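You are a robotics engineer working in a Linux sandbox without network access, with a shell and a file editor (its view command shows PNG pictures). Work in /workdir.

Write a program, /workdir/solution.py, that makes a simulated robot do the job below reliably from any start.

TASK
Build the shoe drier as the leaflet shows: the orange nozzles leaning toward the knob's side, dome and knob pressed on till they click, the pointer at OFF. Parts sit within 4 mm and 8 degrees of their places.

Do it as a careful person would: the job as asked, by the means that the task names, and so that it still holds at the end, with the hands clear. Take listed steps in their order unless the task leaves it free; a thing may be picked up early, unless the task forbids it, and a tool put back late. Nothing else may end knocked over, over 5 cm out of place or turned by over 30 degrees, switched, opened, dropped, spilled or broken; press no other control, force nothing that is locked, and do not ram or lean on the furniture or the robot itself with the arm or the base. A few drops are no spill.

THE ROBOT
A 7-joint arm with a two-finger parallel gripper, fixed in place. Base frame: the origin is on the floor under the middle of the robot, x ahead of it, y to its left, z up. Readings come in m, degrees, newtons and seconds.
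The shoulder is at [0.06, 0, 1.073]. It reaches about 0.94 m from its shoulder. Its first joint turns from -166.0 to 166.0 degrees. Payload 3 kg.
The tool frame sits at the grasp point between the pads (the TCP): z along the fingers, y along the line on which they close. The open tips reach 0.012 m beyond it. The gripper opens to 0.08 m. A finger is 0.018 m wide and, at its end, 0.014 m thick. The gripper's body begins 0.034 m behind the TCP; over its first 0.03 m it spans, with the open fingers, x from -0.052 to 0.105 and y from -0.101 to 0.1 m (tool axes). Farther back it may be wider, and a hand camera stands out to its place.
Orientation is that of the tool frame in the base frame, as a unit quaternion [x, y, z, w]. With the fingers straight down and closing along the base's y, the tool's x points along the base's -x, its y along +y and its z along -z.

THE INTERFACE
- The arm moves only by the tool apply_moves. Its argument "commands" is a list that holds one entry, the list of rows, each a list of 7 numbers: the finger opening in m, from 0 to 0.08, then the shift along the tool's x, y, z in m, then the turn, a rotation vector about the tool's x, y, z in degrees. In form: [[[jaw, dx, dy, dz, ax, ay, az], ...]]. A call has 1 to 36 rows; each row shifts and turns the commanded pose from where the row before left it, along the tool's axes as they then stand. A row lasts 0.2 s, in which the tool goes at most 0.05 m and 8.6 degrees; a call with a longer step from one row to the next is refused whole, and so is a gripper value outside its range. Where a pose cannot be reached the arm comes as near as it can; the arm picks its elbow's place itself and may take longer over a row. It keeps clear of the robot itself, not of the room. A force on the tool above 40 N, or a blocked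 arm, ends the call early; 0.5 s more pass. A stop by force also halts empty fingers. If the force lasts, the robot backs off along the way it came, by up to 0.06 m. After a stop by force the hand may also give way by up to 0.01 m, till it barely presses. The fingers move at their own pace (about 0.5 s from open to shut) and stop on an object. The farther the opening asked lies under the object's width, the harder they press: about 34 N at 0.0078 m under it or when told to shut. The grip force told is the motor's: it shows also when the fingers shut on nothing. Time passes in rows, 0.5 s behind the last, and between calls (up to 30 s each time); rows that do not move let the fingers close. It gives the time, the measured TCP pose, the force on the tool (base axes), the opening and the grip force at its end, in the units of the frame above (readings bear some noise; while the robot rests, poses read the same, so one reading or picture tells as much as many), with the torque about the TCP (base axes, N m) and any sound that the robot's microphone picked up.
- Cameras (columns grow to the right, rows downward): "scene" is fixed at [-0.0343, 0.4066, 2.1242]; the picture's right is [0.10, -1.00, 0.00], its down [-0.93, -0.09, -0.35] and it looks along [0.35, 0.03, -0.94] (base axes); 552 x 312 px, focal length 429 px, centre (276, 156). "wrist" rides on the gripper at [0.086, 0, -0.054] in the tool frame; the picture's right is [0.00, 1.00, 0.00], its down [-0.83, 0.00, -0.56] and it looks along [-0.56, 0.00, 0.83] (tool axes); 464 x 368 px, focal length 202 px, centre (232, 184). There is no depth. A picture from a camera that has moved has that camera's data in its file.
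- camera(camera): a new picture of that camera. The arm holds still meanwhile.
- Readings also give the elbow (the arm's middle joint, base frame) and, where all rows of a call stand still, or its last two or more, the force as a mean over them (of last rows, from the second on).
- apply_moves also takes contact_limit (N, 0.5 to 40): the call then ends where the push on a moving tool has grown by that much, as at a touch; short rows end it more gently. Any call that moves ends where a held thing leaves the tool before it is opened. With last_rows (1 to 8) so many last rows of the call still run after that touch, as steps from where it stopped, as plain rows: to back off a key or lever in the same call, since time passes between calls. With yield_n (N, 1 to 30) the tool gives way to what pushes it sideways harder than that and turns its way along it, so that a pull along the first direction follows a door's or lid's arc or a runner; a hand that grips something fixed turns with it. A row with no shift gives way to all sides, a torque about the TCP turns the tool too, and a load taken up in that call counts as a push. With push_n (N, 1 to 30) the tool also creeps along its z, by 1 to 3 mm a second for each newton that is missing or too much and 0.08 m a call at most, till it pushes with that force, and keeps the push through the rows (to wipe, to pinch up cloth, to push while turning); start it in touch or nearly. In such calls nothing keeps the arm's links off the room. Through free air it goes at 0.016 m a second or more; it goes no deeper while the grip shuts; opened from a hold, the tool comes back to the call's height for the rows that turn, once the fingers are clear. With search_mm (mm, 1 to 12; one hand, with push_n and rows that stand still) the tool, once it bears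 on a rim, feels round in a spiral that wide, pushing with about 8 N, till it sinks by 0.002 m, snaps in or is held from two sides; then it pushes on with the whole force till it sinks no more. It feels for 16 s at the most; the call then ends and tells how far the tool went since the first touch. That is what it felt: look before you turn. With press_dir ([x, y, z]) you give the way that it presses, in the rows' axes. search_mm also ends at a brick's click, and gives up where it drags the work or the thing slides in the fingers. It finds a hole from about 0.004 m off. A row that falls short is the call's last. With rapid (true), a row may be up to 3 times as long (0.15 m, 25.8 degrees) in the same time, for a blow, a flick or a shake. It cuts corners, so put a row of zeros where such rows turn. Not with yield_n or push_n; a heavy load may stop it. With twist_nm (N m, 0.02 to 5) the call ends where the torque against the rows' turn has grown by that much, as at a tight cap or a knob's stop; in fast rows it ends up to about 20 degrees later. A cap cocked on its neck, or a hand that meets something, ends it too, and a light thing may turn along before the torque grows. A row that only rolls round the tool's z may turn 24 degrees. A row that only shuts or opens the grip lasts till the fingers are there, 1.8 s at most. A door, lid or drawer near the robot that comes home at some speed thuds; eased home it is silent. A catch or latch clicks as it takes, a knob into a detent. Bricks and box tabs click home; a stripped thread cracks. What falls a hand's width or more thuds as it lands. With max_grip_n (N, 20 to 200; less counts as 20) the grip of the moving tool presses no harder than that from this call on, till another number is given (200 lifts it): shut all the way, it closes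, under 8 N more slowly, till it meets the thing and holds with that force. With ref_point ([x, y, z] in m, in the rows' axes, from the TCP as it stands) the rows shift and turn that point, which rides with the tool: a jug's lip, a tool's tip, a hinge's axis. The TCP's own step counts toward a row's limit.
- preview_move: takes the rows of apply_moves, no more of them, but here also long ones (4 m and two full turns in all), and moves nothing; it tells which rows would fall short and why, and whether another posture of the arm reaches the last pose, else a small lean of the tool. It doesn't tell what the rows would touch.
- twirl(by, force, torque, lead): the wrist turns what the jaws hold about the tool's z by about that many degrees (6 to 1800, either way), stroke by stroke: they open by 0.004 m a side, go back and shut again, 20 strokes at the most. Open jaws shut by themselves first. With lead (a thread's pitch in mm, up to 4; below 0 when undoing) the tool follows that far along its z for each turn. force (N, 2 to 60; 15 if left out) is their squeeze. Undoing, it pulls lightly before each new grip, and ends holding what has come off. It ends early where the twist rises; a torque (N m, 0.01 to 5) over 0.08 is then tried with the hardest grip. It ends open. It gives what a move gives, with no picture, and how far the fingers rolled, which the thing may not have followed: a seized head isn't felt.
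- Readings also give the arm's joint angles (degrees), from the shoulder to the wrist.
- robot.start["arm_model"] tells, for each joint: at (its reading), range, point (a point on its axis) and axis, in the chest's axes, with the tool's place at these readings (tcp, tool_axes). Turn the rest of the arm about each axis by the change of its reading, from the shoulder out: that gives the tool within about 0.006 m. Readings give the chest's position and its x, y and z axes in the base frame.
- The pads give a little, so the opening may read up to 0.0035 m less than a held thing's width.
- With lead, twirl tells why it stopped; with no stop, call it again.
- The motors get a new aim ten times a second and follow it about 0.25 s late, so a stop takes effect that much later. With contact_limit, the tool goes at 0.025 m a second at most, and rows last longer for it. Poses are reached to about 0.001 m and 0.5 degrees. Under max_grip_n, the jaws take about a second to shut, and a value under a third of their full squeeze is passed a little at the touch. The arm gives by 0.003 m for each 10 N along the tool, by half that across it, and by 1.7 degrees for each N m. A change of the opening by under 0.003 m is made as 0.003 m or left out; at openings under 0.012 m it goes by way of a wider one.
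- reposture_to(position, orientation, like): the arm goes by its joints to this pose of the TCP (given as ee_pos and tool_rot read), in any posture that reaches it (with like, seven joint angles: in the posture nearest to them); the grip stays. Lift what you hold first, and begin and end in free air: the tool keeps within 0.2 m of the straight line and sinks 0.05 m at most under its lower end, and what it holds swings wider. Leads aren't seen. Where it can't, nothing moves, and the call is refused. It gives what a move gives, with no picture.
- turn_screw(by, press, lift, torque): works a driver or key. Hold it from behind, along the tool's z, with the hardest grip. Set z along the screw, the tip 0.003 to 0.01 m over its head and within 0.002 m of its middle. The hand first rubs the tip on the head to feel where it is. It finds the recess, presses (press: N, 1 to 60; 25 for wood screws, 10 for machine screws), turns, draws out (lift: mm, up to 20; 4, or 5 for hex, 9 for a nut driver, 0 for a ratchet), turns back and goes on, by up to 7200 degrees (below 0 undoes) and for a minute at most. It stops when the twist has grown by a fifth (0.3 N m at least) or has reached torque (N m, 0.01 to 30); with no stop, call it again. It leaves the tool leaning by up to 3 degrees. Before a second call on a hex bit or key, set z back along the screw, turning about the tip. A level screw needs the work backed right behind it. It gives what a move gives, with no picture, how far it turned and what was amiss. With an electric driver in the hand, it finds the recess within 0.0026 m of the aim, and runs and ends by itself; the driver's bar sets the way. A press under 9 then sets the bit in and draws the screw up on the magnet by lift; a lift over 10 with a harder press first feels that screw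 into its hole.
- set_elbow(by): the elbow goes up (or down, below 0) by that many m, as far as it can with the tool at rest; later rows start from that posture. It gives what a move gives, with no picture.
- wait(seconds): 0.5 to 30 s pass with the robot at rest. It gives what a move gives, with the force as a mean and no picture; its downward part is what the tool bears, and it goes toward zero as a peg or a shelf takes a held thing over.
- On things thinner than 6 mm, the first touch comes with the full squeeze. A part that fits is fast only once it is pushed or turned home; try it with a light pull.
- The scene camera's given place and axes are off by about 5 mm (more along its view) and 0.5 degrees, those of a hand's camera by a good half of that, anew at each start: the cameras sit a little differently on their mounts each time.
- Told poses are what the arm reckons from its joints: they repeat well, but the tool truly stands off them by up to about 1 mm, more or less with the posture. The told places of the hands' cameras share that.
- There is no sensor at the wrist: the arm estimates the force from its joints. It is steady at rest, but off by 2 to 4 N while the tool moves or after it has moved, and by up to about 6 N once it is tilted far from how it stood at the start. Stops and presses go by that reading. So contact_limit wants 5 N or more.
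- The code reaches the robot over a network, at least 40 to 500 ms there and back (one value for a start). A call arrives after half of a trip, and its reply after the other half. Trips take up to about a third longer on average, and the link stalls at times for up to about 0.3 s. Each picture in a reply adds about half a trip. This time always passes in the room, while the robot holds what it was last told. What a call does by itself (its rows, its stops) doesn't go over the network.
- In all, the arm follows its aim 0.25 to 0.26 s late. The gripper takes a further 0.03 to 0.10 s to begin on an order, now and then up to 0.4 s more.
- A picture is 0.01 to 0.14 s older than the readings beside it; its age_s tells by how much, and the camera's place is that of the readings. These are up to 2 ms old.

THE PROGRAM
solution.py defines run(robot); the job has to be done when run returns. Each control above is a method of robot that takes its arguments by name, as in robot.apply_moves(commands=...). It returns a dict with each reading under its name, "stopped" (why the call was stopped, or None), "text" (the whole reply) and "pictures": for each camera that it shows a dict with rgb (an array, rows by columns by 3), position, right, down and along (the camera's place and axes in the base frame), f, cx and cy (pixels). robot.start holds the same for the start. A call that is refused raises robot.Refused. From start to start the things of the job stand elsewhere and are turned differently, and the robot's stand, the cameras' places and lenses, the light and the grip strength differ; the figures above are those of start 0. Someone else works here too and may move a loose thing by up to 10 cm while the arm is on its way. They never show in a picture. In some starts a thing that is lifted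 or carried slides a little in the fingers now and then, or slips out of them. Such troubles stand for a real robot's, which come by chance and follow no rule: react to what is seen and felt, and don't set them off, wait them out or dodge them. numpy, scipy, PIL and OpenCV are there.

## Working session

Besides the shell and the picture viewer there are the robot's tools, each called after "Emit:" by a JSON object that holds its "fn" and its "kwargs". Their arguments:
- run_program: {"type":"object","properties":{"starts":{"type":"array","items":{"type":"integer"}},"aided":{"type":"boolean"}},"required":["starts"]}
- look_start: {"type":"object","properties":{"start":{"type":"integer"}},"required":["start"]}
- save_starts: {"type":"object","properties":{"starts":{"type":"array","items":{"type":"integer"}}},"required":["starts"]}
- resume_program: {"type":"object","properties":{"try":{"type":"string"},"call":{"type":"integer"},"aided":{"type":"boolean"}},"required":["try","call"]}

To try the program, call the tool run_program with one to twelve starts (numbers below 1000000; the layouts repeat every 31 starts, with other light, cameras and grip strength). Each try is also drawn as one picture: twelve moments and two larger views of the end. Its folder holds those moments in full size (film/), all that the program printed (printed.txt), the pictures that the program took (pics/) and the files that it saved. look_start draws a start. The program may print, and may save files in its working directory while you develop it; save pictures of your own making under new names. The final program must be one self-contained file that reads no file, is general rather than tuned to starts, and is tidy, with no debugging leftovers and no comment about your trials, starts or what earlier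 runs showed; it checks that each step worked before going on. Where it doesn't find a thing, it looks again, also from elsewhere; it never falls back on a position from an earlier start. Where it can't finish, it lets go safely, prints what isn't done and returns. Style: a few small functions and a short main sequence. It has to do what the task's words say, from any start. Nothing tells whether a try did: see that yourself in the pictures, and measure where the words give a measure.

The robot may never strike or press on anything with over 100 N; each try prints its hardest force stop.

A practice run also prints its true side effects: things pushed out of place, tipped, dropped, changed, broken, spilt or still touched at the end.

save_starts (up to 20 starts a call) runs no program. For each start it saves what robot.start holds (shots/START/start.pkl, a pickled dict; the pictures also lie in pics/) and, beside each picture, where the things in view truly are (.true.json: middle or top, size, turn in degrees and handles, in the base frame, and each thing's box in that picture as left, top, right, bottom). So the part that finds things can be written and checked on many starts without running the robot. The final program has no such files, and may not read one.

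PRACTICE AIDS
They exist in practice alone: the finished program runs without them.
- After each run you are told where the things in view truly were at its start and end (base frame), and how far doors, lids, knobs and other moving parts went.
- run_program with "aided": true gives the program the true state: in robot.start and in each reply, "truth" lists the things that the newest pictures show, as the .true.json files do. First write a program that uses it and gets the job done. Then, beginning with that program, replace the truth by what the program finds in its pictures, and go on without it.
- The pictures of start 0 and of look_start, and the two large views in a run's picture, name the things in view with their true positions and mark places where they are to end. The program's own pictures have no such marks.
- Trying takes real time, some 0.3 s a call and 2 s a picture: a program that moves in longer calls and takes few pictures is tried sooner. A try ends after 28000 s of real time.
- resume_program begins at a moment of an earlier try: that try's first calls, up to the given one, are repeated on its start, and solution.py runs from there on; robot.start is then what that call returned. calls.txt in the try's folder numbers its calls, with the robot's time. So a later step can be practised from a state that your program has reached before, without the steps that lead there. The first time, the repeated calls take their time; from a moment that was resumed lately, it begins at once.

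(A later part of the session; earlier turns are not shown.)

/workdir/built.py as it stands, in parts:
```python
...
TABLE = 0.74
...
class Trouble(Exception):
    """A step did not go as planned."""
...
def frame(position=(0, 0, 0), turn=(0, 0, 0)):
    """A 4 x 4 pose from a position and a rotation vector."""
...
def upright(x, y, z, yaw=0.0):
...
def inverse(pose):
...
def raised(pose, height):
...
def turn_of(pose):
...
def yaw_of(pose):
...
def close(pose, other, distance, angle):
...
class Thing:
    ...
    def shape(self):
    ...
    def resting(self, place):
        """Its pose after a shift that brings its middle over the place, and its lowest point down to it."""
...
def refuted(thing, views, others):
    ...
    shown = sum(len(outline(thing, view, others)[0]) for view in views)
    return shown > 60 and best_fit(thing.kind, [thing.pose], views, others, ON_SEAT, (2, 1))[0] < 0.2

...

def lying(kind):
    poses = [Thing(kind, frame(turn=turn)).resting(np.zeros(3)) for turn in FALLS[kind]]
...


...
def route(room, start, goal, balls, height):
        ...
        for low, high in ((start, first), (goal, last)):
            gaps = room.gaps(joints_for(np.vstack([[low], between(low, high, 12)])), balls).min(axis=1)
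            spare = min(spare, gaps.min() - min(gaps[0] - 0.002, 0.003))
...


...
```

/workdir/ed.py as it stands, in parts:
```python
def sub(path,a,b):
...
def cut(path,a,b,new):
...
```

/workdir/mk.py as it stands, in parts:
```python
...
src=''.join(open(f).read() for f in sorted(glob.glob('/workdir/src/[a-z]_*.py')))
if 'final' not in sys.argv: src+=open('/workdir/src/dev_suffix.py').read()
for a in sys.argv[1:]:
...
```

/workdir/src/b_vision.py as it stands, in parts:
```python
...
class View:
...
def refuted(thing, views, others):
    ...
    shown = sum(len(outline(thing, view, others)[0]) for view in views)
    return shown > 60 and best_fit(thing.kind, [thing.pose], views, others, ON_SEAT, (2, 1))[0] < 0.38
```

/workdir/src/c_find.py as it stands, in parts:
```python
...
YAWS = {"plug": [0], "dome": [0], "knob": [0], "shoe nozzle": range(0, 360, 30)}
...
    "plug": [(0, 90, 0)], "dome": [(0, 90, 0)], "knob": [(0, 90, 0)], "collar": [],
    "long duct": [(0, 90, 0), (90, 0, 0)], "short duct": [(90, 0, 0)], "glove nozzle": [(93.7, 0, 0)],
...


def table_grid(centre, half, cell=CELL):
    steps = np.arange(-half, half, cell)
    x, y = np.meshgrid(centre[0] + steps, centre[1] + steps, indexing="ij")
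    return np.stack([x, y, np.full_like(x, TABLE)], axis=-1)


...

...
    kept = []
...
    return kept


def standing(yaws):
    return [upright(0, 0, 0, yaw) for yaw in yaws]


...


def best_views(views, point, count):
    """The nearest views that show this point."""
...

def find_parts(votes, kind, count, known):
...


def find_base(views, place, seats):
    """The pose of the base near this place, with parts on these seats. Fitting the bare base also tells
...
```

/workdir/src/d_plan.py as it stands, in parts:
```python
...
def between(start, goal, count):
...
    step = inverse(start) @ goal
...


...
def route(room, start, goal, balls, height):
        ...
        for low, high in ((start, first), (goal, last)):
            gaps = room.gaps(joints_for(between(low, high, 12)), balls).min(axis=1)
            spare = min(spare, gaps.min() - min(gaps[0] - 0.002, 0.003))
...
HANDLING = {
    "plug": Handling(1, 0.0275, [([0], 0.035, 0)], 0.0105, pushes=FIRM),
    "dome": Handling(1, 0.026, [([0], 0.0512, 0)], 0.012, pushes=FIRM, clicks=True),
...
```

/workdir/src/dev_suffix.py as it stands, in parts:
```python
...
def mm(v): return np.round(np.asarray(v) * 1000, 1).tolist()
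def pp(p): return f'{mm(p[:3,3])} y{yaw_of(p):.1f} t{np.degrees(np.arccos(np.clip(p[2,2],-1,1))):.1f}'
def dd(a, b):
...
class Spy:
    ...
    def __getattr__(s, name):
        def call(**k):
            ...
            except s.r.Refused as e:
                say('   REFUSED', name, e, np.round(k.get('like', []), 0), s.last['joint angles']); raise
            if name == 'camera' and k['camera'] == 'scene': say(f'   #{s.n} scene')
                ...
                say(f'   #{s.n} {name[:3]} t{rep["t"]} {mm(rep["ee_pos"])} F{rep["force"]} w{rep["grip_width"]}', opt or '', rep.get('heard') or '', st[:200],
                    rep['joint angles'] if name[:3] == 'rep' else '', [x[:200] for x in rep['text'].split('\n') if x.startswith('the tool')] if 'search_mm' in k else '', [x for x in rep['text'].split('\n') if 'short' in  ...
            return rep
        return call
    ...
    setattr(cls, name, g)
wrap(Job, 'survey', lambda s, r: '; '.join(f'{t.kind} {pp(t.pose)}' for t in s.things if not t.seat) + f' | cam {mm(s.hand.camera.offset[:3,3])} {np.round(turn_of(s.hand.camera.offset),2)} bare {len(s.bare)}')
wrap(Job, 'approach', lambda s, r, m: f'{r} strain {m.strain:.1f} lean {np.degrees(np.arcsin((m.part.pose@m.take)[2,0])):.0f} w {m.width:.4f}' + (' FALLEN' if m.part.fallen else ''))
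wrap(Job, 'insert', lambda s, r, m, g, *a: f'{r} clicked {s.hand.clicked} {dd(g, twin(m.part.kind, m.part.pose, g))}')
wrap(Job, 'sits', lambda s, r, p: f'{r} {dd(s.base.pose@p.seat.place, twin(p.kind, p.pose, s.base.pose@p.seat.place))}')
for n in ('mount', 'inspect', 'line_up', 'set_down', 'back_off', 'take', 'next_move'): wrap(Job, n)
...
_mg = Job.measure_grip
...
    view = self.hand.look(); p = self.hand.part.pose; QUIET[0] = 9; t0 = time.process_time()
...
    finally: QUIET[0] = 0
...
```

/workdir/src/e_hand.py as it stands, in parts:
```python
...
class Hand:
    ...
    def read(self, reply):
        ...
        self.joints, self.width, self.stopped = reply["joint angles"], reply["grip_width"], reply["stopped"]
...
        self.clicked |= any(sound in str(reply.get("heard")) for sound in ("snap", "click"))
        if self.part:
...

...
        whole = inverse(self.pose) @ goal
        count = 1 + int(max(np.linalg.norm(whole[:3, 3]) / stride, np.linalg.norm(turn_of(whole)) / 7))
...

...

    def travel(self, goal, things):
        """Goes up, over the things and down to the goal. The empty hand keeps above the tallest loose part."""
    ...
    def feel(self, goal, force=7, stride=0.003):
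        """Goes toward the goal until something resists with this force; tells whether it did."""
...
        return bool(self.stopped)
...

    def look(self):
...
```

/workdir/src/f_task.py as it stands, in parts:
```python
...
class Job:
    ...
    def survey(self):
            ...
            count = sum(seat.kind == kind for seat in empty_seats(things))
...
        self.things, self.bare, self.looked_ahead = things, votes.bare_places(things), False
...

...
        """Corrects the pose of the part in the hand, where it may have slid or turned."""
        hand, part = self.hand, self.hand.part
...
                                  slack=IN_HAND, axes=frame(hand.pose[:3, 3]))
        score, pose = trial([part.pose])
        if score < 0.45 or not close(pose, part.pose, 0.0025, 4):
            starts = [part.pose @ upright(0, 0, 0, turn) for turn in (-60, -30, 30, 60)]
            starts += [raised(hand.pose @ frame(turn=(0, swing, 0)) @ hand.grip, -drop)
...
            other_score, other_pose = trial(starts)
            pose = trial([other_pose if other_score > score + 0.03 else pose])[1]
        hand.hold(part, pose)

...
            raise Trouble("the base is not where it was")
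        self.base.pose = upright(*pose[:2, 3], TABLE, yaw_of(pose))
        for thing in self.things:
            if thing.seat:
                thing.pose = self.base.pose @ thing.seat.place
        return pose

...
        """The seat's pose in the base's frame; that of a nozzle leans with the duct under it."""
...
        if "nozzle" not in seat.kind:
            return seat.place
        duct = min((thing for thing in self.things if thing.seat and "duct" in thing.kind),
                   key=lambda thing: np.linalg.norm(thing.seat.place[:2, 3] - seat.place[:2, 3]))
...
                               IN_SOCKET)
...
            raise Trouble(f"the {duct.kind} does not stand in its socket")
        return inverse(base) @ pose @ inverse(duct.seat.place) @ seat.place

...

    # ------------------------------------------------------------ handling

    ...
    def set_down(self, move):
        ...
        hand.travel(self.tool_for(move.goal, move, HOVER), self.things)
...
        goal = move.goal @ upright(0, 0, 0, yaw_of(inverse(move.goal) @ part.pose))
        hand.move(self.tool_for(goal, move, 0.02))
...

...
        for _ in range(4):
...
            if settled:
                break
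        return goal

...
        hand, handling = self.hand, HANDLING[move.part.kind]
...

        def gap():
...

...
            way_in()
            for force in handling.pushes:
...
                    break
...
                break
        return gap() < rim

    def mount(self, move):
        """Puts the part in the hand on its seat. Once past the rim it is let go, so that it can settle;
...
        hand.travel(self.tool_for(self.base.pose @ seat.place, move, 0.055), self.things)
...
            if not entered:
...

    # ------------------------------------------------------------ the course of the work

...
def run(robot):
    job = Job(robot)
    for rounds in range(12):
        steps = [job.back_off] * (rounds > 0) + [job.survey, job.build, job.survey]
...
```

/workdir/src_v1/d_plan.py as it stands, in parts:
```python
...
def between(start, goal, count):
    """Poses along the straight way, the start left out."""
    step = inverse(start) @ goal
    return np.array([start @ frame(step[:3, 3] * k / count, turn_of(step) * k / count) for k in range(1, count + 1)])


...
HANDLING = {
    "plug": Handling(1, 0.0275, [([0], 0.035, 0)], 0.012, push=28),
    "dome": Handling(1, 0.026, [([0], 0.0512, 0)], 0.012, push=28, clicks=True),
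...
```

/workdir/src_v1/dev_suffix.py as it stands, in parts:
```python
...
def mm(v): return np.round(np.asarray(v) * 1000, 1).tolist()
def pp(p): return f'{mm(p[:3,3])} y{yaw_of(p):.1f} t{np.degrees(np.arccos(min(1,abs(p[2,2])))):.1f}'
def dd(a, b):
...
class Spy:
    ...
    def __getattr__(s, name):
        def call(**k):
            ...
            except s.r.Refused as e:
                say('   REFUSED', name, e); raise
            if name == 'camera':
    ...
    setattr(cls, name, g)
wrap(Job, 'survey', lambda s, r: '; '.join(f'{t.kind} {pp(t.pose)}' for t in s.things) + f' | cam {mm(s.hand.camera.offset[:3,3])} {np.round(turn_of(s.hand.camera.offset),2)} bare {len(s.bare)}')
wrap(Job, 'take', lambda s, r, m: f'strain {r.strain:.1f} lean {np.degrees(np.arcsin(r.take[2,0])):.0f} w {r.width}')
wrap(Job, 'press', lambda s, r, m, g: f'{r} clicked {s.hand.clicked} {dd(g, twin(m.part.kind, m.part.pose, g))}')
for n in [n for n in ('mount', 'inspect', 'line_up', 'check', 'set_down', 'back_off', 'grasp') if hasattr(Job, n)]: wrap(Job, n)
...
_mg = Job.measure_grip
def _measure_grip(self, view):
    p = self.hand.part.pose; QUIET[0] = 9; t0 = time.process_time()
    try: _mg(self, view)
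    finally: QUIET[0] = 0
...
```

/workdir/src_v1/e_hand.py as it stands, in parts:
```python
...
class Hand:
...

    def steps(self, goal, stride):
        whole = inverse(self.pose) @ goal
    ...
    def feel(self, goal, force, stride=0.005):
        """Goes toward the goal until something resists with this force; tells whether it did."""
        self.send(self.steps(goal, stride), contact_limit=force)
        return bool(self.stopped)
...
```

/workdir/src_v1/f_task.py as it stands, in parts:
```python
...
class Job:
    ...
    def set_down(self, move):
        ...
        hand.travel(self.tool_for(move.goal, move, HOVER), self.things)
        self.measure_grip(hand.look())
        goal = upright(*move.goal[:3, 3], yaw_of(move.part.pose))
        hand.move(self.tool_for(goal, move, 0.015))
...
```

```bash
cd /workdir && python - <<'E'
from ed import *
# ---- hand
sub('e_hand.py','''        self.clicked |= any(''','''        self.view = None
        self.clicked |= any(''')
cut('e_hand.py','    def steps(self','    def travel','''    def steps(self, poses):
        return inverse(np.array([self.pose, *poses[:-1]])) @ poses

    def line(self, goal, stride):
        whole = inverse(self.pose) @ goal
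        count = 1 + int(max(np.linalg.norm(whole[:3, 3]) / stride, np.linalg.norm(turn_of(whole)) / 7))
        return self.steps(between(self.pose, goal, count))

    def expect_free_way(self):
        if self.stopped:
            raise Trouble("the arm was stopped on its way")

    def move(self, goal):
        """Goes straight to the goal through free air, downward only slowly, and comes to rest."""
        stride = 0.03 if goal[2, 3] > self.pose[2, 3] + 0.05 else 0.011
        self.send([*self.line(goal, stride), frame()])
        self.expect_free_way()

    def rise(self):
        self.move(raised(self.pose, HOVER))

    def turn_joints(self, joints):
        """Turns all joints evenly to these angles; where the arm declines, the tool is led along that way."""
        way = link_poses(np.linspace(self.joints, joints, 2 + int(abs(joints - self.joints).sum() / 5)))[6]
        try:
            self.read(self.robot.reposture_to(position=way[-1, :3, 3].tolist(), like=joints.tolist(),
                                              orientation=Rotation.from_matrix(way[-1, :3, :3]).as_quat().tolist()))
        except self.robot.Refused:
            self.send([*self.line(way[0], 0.02), *(inverse(way[:-1]) @ way[1:])])
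        self.expect_free_way()

    def swing(self, goal):
        end = joints_for(goal[None])[0]
        for joints in np.linspace(self.joints, end, 2 + int(abs(end - self.joints)[:6].max() / 40))[1:]:
            self.turn_joints(joints)

''')
sub('e_hand.py','self.send(self.steps(goal, stride), contact_limit=force)','self.send(self.line(goal, stride), contact_limit=force)')
sub('e_hand.py','''    def steps(self, poses):
        return inverse(np.array([self.pose, *poses[:-1]])) @ poses

    def line(self, goal, stride):
        whole = inverse(self.pose) @ goal
        count = 1 + int(max(np.linalg.norm(whole[:3, 3]) / stride, np.linalg.norm(turn_of(whole)) / 7))
        return self.steps(between(self.pose, goal, count))
''','''    def line(self, goal, stride):
        """The steps of the straight way to the goal."""
        whole = inverse(self.pose) @ goal
        count = 1 + int(max(np.linalg.norm(whole[:3, 3]) / stride, np.linalg.norm(turn_of(whole)) / 7))
        way = between(self.pose, goal, count)
        return inverse(way[:-1]) @ way[1:]
''')
cut('e_hand.py','    def look(self)',None,'''    def look(self):
        """The wrist camera's view from where the hand stands."""
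        if not self.view:
            picture = self.robot.camera(camera="wrist")["pictures"]["wrist"]
            self.view = View(picture, self.camera, self.pose, self.width)
        return self.view
''')
sub('d_plan.py','''    """Poses along the straight way, the start left out."""
    step = inverse(start) @ goal
    return np.array([start @ frame(step[:3, 3] * k / count, turn_of(step) * k / count) for k in range(1, count + 1)])
''','''    """The poses along the straight way in so many steps, with both its ends."""
    step = inverse(start) @ goal
    return np.array([start @ frame(step[:3, 3] * part, turn_of(step) * part) for part in np.linspace(0, 1, count + 1)])
''')
sub('d_plan.py','np.vstack([[low], between(low, high, 12)])','between(low, high, 12)')
sub('d_plan.py','[([0], 0.035, 0)], 0.012,','[([0], 0.035, 0)], 0.0105,')
sub('b_vision.py','(2, 1))[0] < 0.2','(2, 1))[0] < 0.38')
# ---- job
cut('f_task.py','    def measure_grip','    # ------------------------------------------------------------ handling','''    def measure_grip(self):
        """Corrects the pose of the part in the hand, where it may have slid or turned."""
        hand, part = self.hand, self.hand.part
        trial = functools.partial(best_fit, part.kind, views=[hand.look()], others=without(self.things, part),
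                                  slack=IN_HAND, axes=frame(hand.pose[:3, 3]))
        score, pose = trial([part.pose])
        if score < 0.45 or not close(pose, part.pose, 0.0025, 4):
            starts = [part.pose @ upright(0, 0, 0, turn) for turn in (-60, -30, 30, 60)]
            starts += [raised(hand.pose @ frame(turn=(0, swing, 0)) @ hand.grip, -drop)
                       for swing in (-16, -8, 0, 8, 16) for drop in (0, 0.004, 0.008, 0.012, 0.016)]
            other_score, other_pose = trial(starts)
            pose = trial([other_pose if other_score > score + 0.03 else pose])[1]
        hand.hold(part, pose)

    def measure_base(self, least_score=0.25):
        """The base's pose as the hand sees it. The model takes over its place on the table."""
        score, pose = best_fit("base", [self.base.pose], [self.hand.look()], self.things[1:], UNDER_HAND)
        if score < least_score:
            raise Trouble("the base is not where it was")
        self.base.pose = upright(*pose[:2, 3], TABLE, yaw_of(pose))
        for thing in self.things:
            if thing.seat:
                thing.pose = self.base.pose @ thing.seat.place
        return pose

    def measure_seat(self, seat):
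        """The seat's pose in the base's frame; that of a nozzle leans with the duct under it."""
        base = self.measure_base(0.5)
        if "nozzle" not in seat.kind:
            return seat.place
        duct = min((thing for thing in self.things if thing.seat and "duct" in thing.kind),
                   key=lambda thing: np.linalg.norm(thing.seat.place[:2, 3] - seat.place[:2, 3]))
        score, pose = best_fit(duct.kind, [base @ duct.seat.place], [self.hand.look()], without(self.things, duct),
                               IN_SOCKET)
        if score < 0.42:
            raise Trouble(f"the {duct.kind} does not stand in its socket")
        return inverse(base) @ pose @ inverse(duct.seat.place) @ seat.place

    def sits(self, part):
        """Looks where a part that was let go on its seat has come to rest, and tells whether it is home."""
        held = part.pose
        goal = twin(part.kind, self.measure_base() @ part.seat.place, held)
        starts = [raised(goal, height) for height in np.arange(0, max(held[2, 3] - goal[2, 3], 0) + 0.002, 0.004)]
        score, seen = best_fit(part.kind, starts, [self.hand.look()], without(self.things, part), ON_SEAT)
        if score > 0.4 and close(twin(part.kind, seen, goal), goal, 0.0035, 6):
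            return True
        part.pose = seen if score > 0.4 else held
        return False

''')
sub('f_task.py','''        self.measure_grip(hand.look())
''','''        self.measure_grip()
''')
cut('f_task.py','    def line_up','    # ------------------------------------------------------------ the course','''    def line_up(self, move, place):
        """Brings the part in the hand just over this place of the base, by sight; gives the place's pose."""
        for _ in range(4):
            goal = self.measure_base() @ place
            self.measure_grip()
            tool = self.tool_for(goal, move, HANDLING[move.part.kind].entry + 0.006)
            settled = close(tool, self.hand.pose, 0.002, 2)
            self.hand.feel(tool, stride=0.005)
            if settled:
                break
        return goal

    def insert(self, move, goal, remedies, all_the_way):
        """Lowers the part into its seat and presses a push fit home, with these remedies if it sticks.
        Tells whether it is past the rim."""
        hand, handling = self.hand, HANDLING[move.part.kind]
        rim = handling.entry - 0.0025

        def gap():
            seen = move.part.pose[2, 3] - goal[2, 3]
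            return 0 if hand.clicked else max(seen, 0.003) if handling.clicks else seen

        for way_in in [lambda: hand.feel(self.tool_for(goal, move, -0.005))] + remedies:
            way_in()
            for force in handling.pushes:
                hand.feel(raised(hand.pose, -max(gap(), 0) - 0.004 - force * 0.0004), force, 0.0015)
                if not 0.0025 < gap() < rim:
                    break
            if gap() < (0.0025 if all_the_way or handling.pushes else rim):
                break
        return gap() < rim

    def mount(self, move):
        """Puts the part in the hand on its seat. Once past the rim it is let go, so that it can settle;
        if it is not home then, it is gripped again and worked in. It is never lifted far from the seat,
        since a wedged nozzle would take its duct along."""
        hand, part, seat = self.hand, move.part, move.seat
        hand.travel(self.tool_for(self.base.pose @ seat.place, move, 0.055), self.things)
        place, entered, hand.clicked = self.measure_seat(seat), False, False
        for tries in range(6):
            if not entered:
                goal = self.line_up(move, place)
            entered = self.insert(move, goal, [hand.wriggle] + [hand.search] * (tries > 1), all_the_way=entered)
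            if not entered:
                hand.feel(raised(hand.pose, 0.006))
                continue
            self.way_back, part.seat = None, seat
            hand.release(move.opening)
            if self.sits(part) and (hand.clicked or not HANDLING[part.kind].clicks):
                return hand.rise()
            hand.feel(twin(part.kind, part.pose, hand.pose @ hand.grip) @ inverse(hand.grip))
            hand.clasp(part, move.width)
            part.seat = None
        raise Trouble(f"the {part.kind} does not go home")

''')
sub('f_task.py','things += find_parts(votes, kind, count, things, fallen_too=self.surveys > 1) if count else []','things += find_parts(votes, kind, count, things)')
sub('f_task.py','for rounds in range(8)','for rounds in range(12)')
# ---- finding fallen parts
cut('c_find.py','def lying(kind)','def best_views','''def lying(kind, fall):
    pose = Thing(kind, frame(turn=fall)).resting(np.zeros(3))
    return [turned @ pose for turned in standing(range(0, 360, 10))]


''')
cut('c_find.py','def find_parts','def find_base','''def find_parts(votes, kind, count, known):
    """Up to so many parts of this kind, besides the known things. Fallen ones are sought where too few stand."""
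    trials, sure = [], []
    for rests in [standing(YAWS.get(kind, range(0, 180, 30)))] + [lying(kind, fall) for fall in FALLS[kind]]:
        if len(sure) < count:
            for likeness, poses in itertools.islice(votes.guesses(kind, rests, known + sure), count - len(sure) + 2):
                score, part = settle(kind, poses, votes.views, known + sure)
                trials.append((score + likeness / 2, score, part))
            sure = apart([part for _, score, part in trials if score > 0.6 and not part.fallen], known)
    return apart([part for merit, _, part in sorted(trials, key=lambda trial: -trial[0]) if merit > 0.4], known)[:count]


''')
sub('c_find.py','''def standing(''','''def apart(parts, known):
    """The parts that stand neither in a known thing nor in one that comes before them."""
    kept = []
    for part in parts:
        if not any(covers(other, part.middle, 0.004) for other in known + kept):
            kept.append(part)
    return kept


def standing(''')
cut('c_find.py','FALLS = {','\n\n\ndef table_grid','''FALLS = {  # the turns that bring a part into the poses in which it may lie
    "plug": [(0, 90, 0)], "dome": [(0, 90, 0)], "knob": [(0, 90, 0)], "collar": [],
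    "long duct": [(0, 90, 0), (90, 0, 0)], "short duct": [(90, 0, 0)], "glove nozzle": [(93.7, 0, 0)],
    "shoe nozzle": [(0, 89, 0), (0, -89, 0), (68, 0, 0), (-120, 0, 0), (-142, 0, 0)]}''')
# dev
sub('dev_suffix.py','''def _measure_grip(self, view):
    p =''','''def _measure_grip(self):
    view = self.hand.look(); p =''')
sub('dev_suffix.py','try: _mg(self, view)','try: _mg(self)')
sub('dev_suffix.py',"lambda s, r, m, g: f'{r} clicked","lambda s, r, m, g, *a: f'{r} clicked")
sub('dev_suffix.py',"lambda s, r, p, seat: f'{r} {dd(s.base.pose@seat.place, twin(p.kind, p.pose, s.base.pose@seat.place))}'","lambda s, r, p: f'{r} {dd(s.base.pose@p.seat.place, twin(p.kind, p.pose, s.base.pose@p.seat.place))}'")
sub('dev_suffix.py',"say('   REFUSED', name, e)","say('   REFUSED', name, e, np.round(k.get('like', []), 0), s.last['joint angles'])")
sub('dev_suffix.py',"rep['text'].split('\\n')[-1][:200] if 'search_mm' in k else ''","[x[:200] for x in rep['text'].split('\\n') if x.startswith('the tool')] if 'search_mm' in k else ''")
sub('dev_suffix.py',"'; '.join(f'{t.kind} {pp(t.pose)}' for t in s.things)","'; '.join(f'{t.kind} {pp(t.pose)}' for t in s.things if not t.seat)")
sub('dev_suffix.py',"np.degrees(np.arccos(min(1,abs(p[2,2]))))","np.degrees(np.arccos(np.clip(p[2,2],-1,1)))")
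E
cat > x_drop.py <<'E'

def _run(robot):
    job = Job(robot); hand = job.hand; job.survey()
    rng = np.random.default_rng(int(abs(job.base.pose[0, 3]) * 1e6))
    for part in sorted(loose(job.things), key=lambda t: -t.shape.vertices[:, 2].max() * (t.kind != 'long duct')):
        move = best_move(part, part.pose, Room(job.things, part))
        if move.strain > 6: continue
        try:
            if not job.approach(move): continue
            job.take(move)
            h = rng.choice([0.0, 0.03, 0.15]); a = rng.uniform(0, 6.28)
            hand.move(raised(hand.pose, h + 0.01) @ frame(turn=(8 * np.cos(a), 16 * np.sin(a), 0)))
            hand.release(0.07); say('DROP', part.kind, h)
        except Trouble as e:
            hand.release(0.07)
        job.things = without(job.things, part); hand.move(raised(hand.pose, 0.1))
    job.close_ups = []; job.surveys = 0
    TAG.append('survey'); job.look_around(job.base.middle); job.go_home()
E
python mk.py x_drop.py
```

```text
1519 lines
```

Emit:
{"fn": "run_program", "kwargs": {"starts": [7,10,16,20], "aided": true}}

```text
start 7: the program ran to its end; ended at 404 s after 219 calls; force stops 0; side effects: none; picture: runs/020_start7/film.png
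truly, at the start (base frame, m): drier base middle [0.474, 0.423, 0.779], turned -38.0 degrees; cedar plug middle [0.248, 0.36, 0.755], turned 175.0 degrees; drip collar middle [0.271, 0.593, 0.751], turned -40.0 degrees; long air duct middle [0.366, 0.688, 0.82], turned 65.0 degrees; shoe nozzle middle [0.572, 0.198, 0.771], turned -71.0 degrees; short air duct middle [0.671, 0.472, 0.79], turned -20.0 degrees; glove nozzle middle [0.402, 0.205, 0.775], turned -66.0 degrees; drip collar middle [0.174, 0.739, 0.751], turned -60.0 degrees; long air duct middle [0.301, 0.735, 0.82], turned 45.0 degrees; shoe nozzle middle [0.71, 0.216, 0.771], turned -150.0 degrees; short air duct middle [0.62, 0.261, 0.79], turned -47.0 degrees; glove nozzle middle [0.625, 0.143, 0.775], turned -170.0 degrees; vent dome middle [0.177, 0.492, 0.758], turned -57.0 degrees; timer knob middle [0.363, 0.267, 0.75], turned 82.0 degrees
truly, at the end (base frame, m): drier base middle [0.474, 0.423, 0.779], turned -38.0 degrees; cedar plug middle [0.284, 0.403, 0.758], turned 143.0 degrees; drip collar middle [0.271, 0.596, 0.751], turned -42.0 degrees; long air duct middle [0.44, 0.671, 0.757], turned 64.0 degrees; shoe nozzle middle [0.539, 0.187, 0.759], turned -73.0 degrees; short air duct middle [0.722, 0.456, 0.752], turned -112.0 degrees; glove nozzle middle [0.466, 0.249, 0.751], turned 48.0 degrees; drip collar middle [0.177, 0.726, 0.751], turned -92.0 degrees; long air duct middle [0.362, 0.811, 0.753], turned 98.0 degrees; shoe nozzle middle [0.698, 0.259, 0.771], turned -168.0 degrees; short air duct middle [0.648, 0.222, 0.749], turned 50.0 degrees; glove nozzle middle [0.579, 0.256, 0.759], turned -107.0 degrees; vent dome middle [0.182, 0.552, 0.758], turned -57.0 degrees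; timer knob middle [0.419, 0.288, 0.75], turned 91.0 degrees

start 10: the program ran to its end; ended at 415 s after 224 calls; force stops 0; side effects: none; picture: runs/020_start10/film.png
truly, at the start (base frame, m): drier base middle [0.502, 0.481, 0.779], turned 116.0 degrees; cedar plug middle [0.269, 0.345, 0.755], turned 70.0 degrees; drip collar middle [0.096, 0.6, 0.751], turned -134.0 degrees; long air duct middle [0.412, 0.711, 0.82], turned -149.0 degrees; shoe nozzle middle [0.616, 0.271, 0.771], turned 14.0 degrees; short air duct middle [0.733, 0.389, 0.79], turned -41.0 degrees; glove nozzle middle [0.578, 0.215, 0.775], turned -37.0 degrees; drip collar middle [0.299, 0.629, 0.751], turned -115.0 degrees; long air duct middle [0.165, 0.692, 0.82], turned 88.0 degrees; shoe nozzle middle [0.699, 0.102, 0.771], turned -175.0 degrees; short air duct middle [0.737, 0.192, 0.79], turned -57.0 degrees; glove nozzle middle [0.617, 0.146, 0.775], turned -27.0 degrees; vent dome middle [0.226, 0.526, 0.758], turned 60.0 degrees; timer knob middle [0.402, 0.285, 0.75], turned 11.0 degrees
truly, at the end (base frame, m): drier base middle [0.502, 0.481, 0.779], turned 116.0 degrees; cedar plug middle [0.343, 0.27, 0.755], turned 20.0 degrees; drip collar middle [0.108, 0.604, 0.751], turned -139.0 degrees; long air duct middle [0.411, 0.669, 0.783], turned -64.0 degrees; shoe nozzle middle [0.615, 0.214, 0.757], turned 9.0 degrees; short air duct middle [0.71, 0.324, 0.749], turned 105.0 degrees; glove nozzle middle [0.55, 0.134, 0.751], turned -33.0 degrees; drip collar middle [0.298, 0.629, 0.751], turned -115.0 degrees; long air duct middle [0.017, 0.693, 0.757], turned 86.0 degrees; shoe nozzle middle [0.592, 0.019, 0.766], turned 106.0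 degrees; short air duct middle [0.728, 0.097, 0.749], turned 0.0 degrees; glove nozzle middle [0.707, 0.209, 0.751], turned -24.0 degrees; vent dome middle [0.316, 0.507, 0.758], turned 60.0 degrees; timer knob middle [0.392, 0.238, 0.75], turned 11.0 degrees

start 16: the program ran to its end; ended at 348 s after 206 calls; force stops 1, the hardest at 64 N; side effects: none; picture: runs/020_start16/film.png
truly, at the start (base frame, m): drier base middle [0.32, 0.506, 0.779], turned 132.0 degrees; cedar plug middle [0.105, 0.387, 0.755], turned -43.0 degrees; drip collar middle [0.094, 0.648, 0.751], turned -51.0 degrees; long air duct middle [0.329, 0.733, 0.82], turned 47.0 degrees; shoe nozzle middle [0.291, 0.293, 0.771], turned -143.0 degrees; short air duct middle [0.519, 0.437, 0.79], turned -48.0 degrees; glove nozzle middle [0.408, 0.224, 0.775], turned 64.0 degrees; drip collar middle [-0.043, 0.801, 0.751], turned -72.0 degrees; long air duct middle [0.221, 0.829, 0.82], turned -100.0 degrees; shoe nozzle middle [0.507, 0.195, 0.771], turned -97.0 degrees; short air duct middle [0.417, 0.306, 0.79], turned -12.0 degrees; glove nozzle middle [0.428, 0.108, 0.775], turned 56.0 degrees; vent dome middle [0.002, 0.492, 0.758], turned 110.0 degrees; timer knob middle [0.202, 0.351, 0.75], turned -100.0 degrees
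truly, at the end (base frame, m): drier base middle [0.32, 0.506, 0.779], turned 132.0 degrees; cedar plug middle [0.161, 0.508, 0.755], turned -1.0 degrees; drip collar middle [0.095, 0.647, 0.751], turned -52.0 degrees; long air duct middle [0.366, 0.626, 0.757], turned 38.0 degrees; shoe nozzle middle [0.257, 0.302, 0.771], turned 135.0 degrees; short air duct middle [0.58, 0.432, 0.749], turned -120.0 degrees; glove nozzle middle [0.449, 0.177, 0.751], turned 28.0 degrees; drip collar middle [-0.043, 0.803, 0.751], turned -70.0 degrees; long air duct middle [0.22, 0.814, 0.82], turned -100.0 degrees; shoe nozzle middle [0.242, 0.249, 0.766], turned 121.0 degrees; short air duct middle [0.381, 0.326, 0.752], turned 96.0 degrees; glove nozzle middle [0.431, 0.104, 0.775], turned 43.0 degrees; vent dome middle [0.042, 0.465, 0.758], turned -173.0 degrees; timer knob middle [0.202, 0.351, 0.75], turned -100.0 degrees

start 20: the program ran to its end; ended at 398 s after 222 calls; force stops 0; side effects: none; picture: runs/020_start20/film.png
truly, at the start (base frame, m): drier base middle [0.503, 0.441, 0.779], turned 37.0 degrees; cedar plug middle [0.35, 0.308, 0.755], turned 121.0 degrees; drip collar middle [0.338, 0.566, 0.751], turned -154.0 degrees; long air duct middle [0.333, 0.736, 0.82], turned -4.0 degrees; shoe nozzle middle [0.567, 0.128, 0.771], turned 144.0 degrees; short air duct middle [0.641, 0.195, 0.79], turned -61.0 degrees; glove nozzle middle [0.531, 0.222, 0.775], turned -2.0 degrees; drip collar middle [0.16, 0.762, 0.751], turned 89.0 degrees; long air duct middle [0.471, 0.696, 0.82], turned -45.0 degrees; shoe nozzle middle [0.702, 0.105, 0.771], turned 72.0 degrees; short air duct middle [0.747, 0.217, 0.79], turned -17.0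 degrees; glove nozzle middle [0.627, 0.047, 0.775], turned 112.0 degrees; vent dome middle [0.255, 0.429, 0.758], turned 150.0 degrees; timer knob middle [0.424, 0.209, 0.75], turned 19.0 degrees
truly, at the end (base frame, m): drier base middle [0.503, 0.441, 0.779], turned 37.0 degrees; cedar plug middle [0.221, 0.373, 0.758], turned 2.0 degrees; drip collar middle [0.332, 0.563, 0.751], turned -148.0 degrees; long air duct middle [0.231, 0.676, 0.753], turned 128.0 degrees; shoe nozzle middle [0.566, 0.136, 0.771], turned 144.0 degrees; short air duct middle [0.624, 0.15, 0.749], turned -3.0 degrees; glove nozzle middle [0.644, 0.379, 0.751], turned -33.0 degrees; drip collar middle [0.156, 0.766, 0.751], turned 89.0 degrees; long air duct middle [0.317, 0.688, 0.753], turned -57.0 degrees; shoe nozzle middle [0.647, 0.259, 0.757], turned -146.0 degrees; short air duct middle [0.801, 0.204, 0.752], turned 71.0 degrees; glove nozzle middle [0.177, -0.122, 0.057], turned -28.0 degrees; vent dome middle [0.286, 0.449, 0.758], turned 151.0 degrees; timer knob middle [0.406, 0.241, 0.755], turned 26.0 degrees
```

```bash
cd /workdir && ls && wc -l src/*.py && cat src/a_shapes.py
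```

```text
built.py
col.pkl
col0.py
col1.py
col2.py
crops.py
dev.py
ed.py
fit0.py
fit1.pkl
kin0.py
lg.py
lib0.py
lib1.py
lib2.py
mk.py
mont.py
ov.py
pics
pr.py
runs
s1.py
shapes0.py
shots
show.py
solution.py
src
src_v1
start0
t_a.py
t_blk.py
t_cls.py
t_e.py
t_find.py
t_k.py
t_l.py
t_o.py
t_plan.py
t_plan2.py
t_sc.py
t_seat.py
t_seat2.py
t_v.py
util.py
v
x1.py
x_drop.py
  245 src/a_shapes.py
  236 src/b_vision.py
  200 src/c_find.py
  329 src/d_plan.py
   92 src/dev_suffix.py
  118 src/e_hand.py
  281 src/f_task.py
 1501 total
"""Builds the shoe drier.

The wrist camera surveys the table, and models of the parts are fitted to the edges in its
pictures. Each part is then gripped, measured in the hand, set on its seat and checked.
Lengths are in metres and angles in degrees, unless a name or a comment says otherwise.
"""
import functools
import itertools
from dataclasses import dataclass, replace

import cv2
import numpy as np
from scipy import ndimage
from scipy.spatial import Delaunay, cKDTree
from scipy.spatial.transform import Rotation

TABLE = 0.74
SHOULDER = np.array([0.06, 0.0, 1.073])
UP = np.array([0.0, 0.0, 1.0])


class Trouble(Exception):
    """A step did not go as planned."""


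# ---------------------------------------------------------------- poses

def unit(v):
    return v / (np.linalg.norm(v, axis=-1, keepdims=True) + 1e-30)


def dot(a, b):
    return np.sum(a * b, axis=-1)


def cross2(a, b):
    return a[..., 0] * b[..., 1] - a[..., 1] * b[..., 0]


def frame(position=(0, 0, 0), turn=(0, 0, 0)):
    """A 4 x 4 pose from a position and a rotation vector."""
    pose = np.eye(4)
    pose[:3, :3] = Rotation.from_rotvec(np.radians(turn)).as_matrix()
    pose[:3, 3] = position
    return pose


def upright(x, y, z, yaw=0.0):
    return frame((x, y, z), (0, 0, yaw))


def inverse(pose):
    return np.linalg.inv(pose)


def carry(pose, points):
    return points @ pose[:3, :3].T + pose[:3, 3]


def raised(pose, height):
    return frame(height * UP) @ pose


def turn_of(pose):
    return np.degrees(Rotation.from_matrix(pose[:3, :3]).as_rotvec())


def yaw_of(pose):
    return np.degrees(np.arctan2(pose[1, 0], pose[0, 0]))


def close(pose, other, distance, angle):
    step = inverse(pose) @ other
    return np.linalg.norm(step[:3, 3]) < distance and np.linalg.norm(turn_of(step)) < angle


def bearing_of(point):
    return np.degrees(np.arctan2(point[..., 1] - SHOULDER[1], point[..., 0] - SHOULDER[0]))


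def reach_of(point):
    return np.linalg.norm((point - SHOULDER)[..., :2], axis=-1)


def around_robot(bearing, reach, height):
    return carry(upright(*SHOULDER[:2], height, bearing), np.array([reach, 0, 0]))


def tool_pose(position, heading, lean=0.0):
    """The tool with its camera facing the heading and its fingers leaning that way."""
    return upright(*position, heading) @ frame(turn=(0, 180 - lean, 0))


# ---------------------------------------------------------------- shapes
# A shape is a set of lofts through rounded rectangles, in millimetres:
# (height, half length, half width, corner radius, centre x, centre y).

def rings(section, profile, at=(0, 0)):
    """The section, grown by each (height, offset) of the profile."""
    return [(z, *np.add(section, grow), *at) for z, grow in profile]


def solid(loft):
    def cap(ring):
        return (ring[0], *np.multiply(ring[1:4], 0.01), *ring[4:])
    return [cap(loft[0]), *loft, cap(loft[-1])]


def hollow(loft):
    return [*loft, loft[0]]


def puck(radius, height, foot, top, at=(0, 0), z=0):
    profile = [(z, -foot), (z + foot, 0), (z + height - top, 0), (z + height, -top)]
    return solid(rings([radius] * 3, profile, at))


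def tube(section, height, wall, bevel, at=(0, 0), z=0):
    profile = [(z, -bevel), (z + bevel, 0), (z + height - bevel, 0), (z + height, -bevel),
               (z + height, -wall), (z, -wall)]
    return hollow(rings(section, profile, at))


def socket(section, height, at):
    return solid(rings(section, [(55, 0), (54.5 + height, 0), (55 + height, -0.5)], at))


def nozzle(*sections):
    return solid([(z, a, b, r, 0, y) for z, a, b, r, y in sections])


class Shape:
    """A triangle mesh with its edges, and points spread over its surface."""

    def __init__(self, *lofts, facets=5):
        around = 4 * facets + 4
        angle = np.concatenate([np.linspace(k, k + 1, facets + 1) for k in range(4)]) * np.pi / 2
        corner = np.repeat([(1, 1), (-1, 1), (-1, -1), (1, -1)], facets + 1, axis=0)
        vertices, faces = [], []
        for loft in lofts:
            first, bands = around * len(vertices), len(loft) - 1
            closed = loft[0] == loft[-1]
            for z, a, b, r, x, y in loft[:bands + (not closed)]:
                r = min(r, 0.999 * a, 0.999 * b)
                xy = corner * (a - r, b - r) + r * np.c_[np.cos(angle), np.sin(angle)] + (x, y)
                vertices.append(np.c_[xy, np.full(around, z)] / 1000)
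            band, i = np.divmod(np.arange(bands * around), around)
            low, high, j = band * around, (band + 1) % (bands + (not closed)) * around, (i + 1) % around
            faces += [first + np.c_[low + i, low + j, high + j], first + np.c_[low + i, high + j, high + i]]
        self.vertices, self.faces = np.vstack(vertices), np.vstack(faces)
        owner = {(f[k - 1], f[k]): n for n, f in enumerate(self.faces.tolist()) for k in range(3)}
        self.edges = np.array([(a, b, n, owner[b, a]) for (a, b), n in owner.items() if (b, a) in owner])
        p, q, r = self.vertices[self.faces.T]
        normal = unit(np.cross(q - p, r - p))
        a, b, left, right = self.edges.T
        self.creases = (dot(normal[left], normal[right]) < 0.64) & (a < b)
        self.skin = self.spread(0.005)

    def spread(self, spacing):
        points = []
        for p, q, r in self.vertices[self.faces]:
            s, t = np.meshgrid(*(np.linspace(0, 1, 2 + int(np.linalg.norm(e) / spacing)) for e in (q - p, r - q)))
            points.append(p + s.reshape(-1, 1) * (q - p + t.reshape(-1, 1) * (r - q)))
        points = np.vstack(points)
        return points[np.unique(np.round(points / spacing), axis=0, return_index=True)[1]]


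BIG_SOCKETS = [(-60, 34), (60, 34)]
GLOVE_SOCKETS = [(-120, -55), (120, -55)]
RING, SHAFT = (-45, -52), (45, -52)

SHAPES = {
    "base": Shape(solid(rings((149.5, 89.5, 5), [(8, 0), (51.2, 0), (55, -3.8)])),
                  *(socket((16.4, 20.4, 12.3), 23.5, at) for at in BIG_SOCKETS),
                  *(socket((15.4, 12.4, 10.4), 23, at) for at in GLOVE_SOCKETS),
                  tube([22.4] * 3, 12, 3.9, 0.5, RING, 55),
                  puck(6.9, 1.5, 0.1, 0.1, SHAFT, 55), puck(2.7, 11.4, 0.1, 0.1, SHAFT, 55)),
    "plug": Shape(puck(17.5, 31, 1.5, 1.5), facets=8),
    "dome": Shape(puck(25.6, 37.3, 0.5, 3.4), facets=8),
    "knob": Shape(puck(14.4, 20, 0.3, 1.6), solid(rings((1.5, 6.3, 0.1), [(20, 0), (20.1, 0)], (0, 6.7))), facets=8),
    "collar": Shape(hollow(rings((16.9, 20.9, 12.6), [(0, 0), (0, 25.1), (8.4, 28), (8.4, 24.9), (2.6, 21.9),
                                                      (2.6, 3.2), (22, 3.2), (22, 0)]))),
    "long duct": Shape(tube((13, 17, 9), 160, 2.7, 1.3)),
    "short duct": Shape(tube((12, 9, 7.3), 100, 2.7, 1.3)),
    "shoe nozzle": Shape(nozzle((0, 16.4, 20.6, 12.8, 0), (21.3, 16.4, 20.6, 12.8, 0), (32.2, 17.1, 21.2, 13.1, -2.4),
                                (45.4, 17.4, 21.4, 14.9, -10.4), (55.8, 15.1, 19.2, 10.9, -21),
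                                (61.5, 9.4, 12.5, 6, -31.3))),
    "glove nozzle": Shape(nozzle((0, 15.6, 12.5, 10.6, 0), (18.1, 15.6, 12.5, 10.6, 0), (29.1, 21.7, 10.7, 8.8, 0),
                                 (35.4, 24.9, 9.9, 7.6, 0), (55.7, 24.9, 10.1, 8.2, 0), (65.3, 20, 8.2, 6.6, 0),
                                 (69.7, 10.8, 4.6, 2.6, 0))),
    "leaflet": Shape(solid([(0, 210, 96.5, 1, 0, 0), (265, 210, 2, 1, 0, 52)]), facets=1),
}


@dataclass(eq=False)
class Thing:
    kind: str
    pose: np.ndarray
    seat: object = None

    @property
    def shape(self):
        return SHAPES[self.kind]

    @property
    def corners(self):
        return carry(self.pose, self.shape.vertices)

    @property
    def middle(self):
        return carry(self.pose, (self.shape.vertices.min(axis=0) + self.shape.vertices.max(axis=0)) / 2)

    @property
    def fallen(self):
        return self.pose[2, 2] < 0.7

    def spun(self, yaw):
        """Its pose after a turn about the vertical through its middle."""
        return upright(*self.middle, yaw) @ frame(-self.middle) @ self.pose

    def resting(self, place):
        """Its pose after a shift that brings its middle over the place, and its lowest point down to it."""
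        return frame(place - np.r_[self.middle[:2], self.corners[:, 2].min()]) @ self.pose


def without(things, thing):
    return [other for other in things if other is not thing]


@dataclass(eq=False)
class Seat:
    kind: str
    place: np.ndarray  # in the base's frame


LEAFLET_STEPS = [("plug", [RING], 55), ("dome", [RING], 55), ("knob", [SHAFT], 57), ("collar", BIG_SOCKETS, 55),
                 ("long duct", BIG_SOCKETS, 55), ("shoe nozzle", BIG_SOCKETS, 193.4),
                 ("short duct", GLOVE_SOCKETS, 55), ("glove nozzle", GLOVE_SOCKETS, 137)]
SEATS = [Seat(kind, frame(np.r_[at, height] / 1000)) for kind, places, height in LEAFLET_STEPS for at in places]


def assembly(pose, seats):
    """The base at this pose, followed by the parts on these seats."""
    return [Thing("base", pose)] + [Thing(seat.kind, pose @ seat.place, seat) for seat in seats]
```

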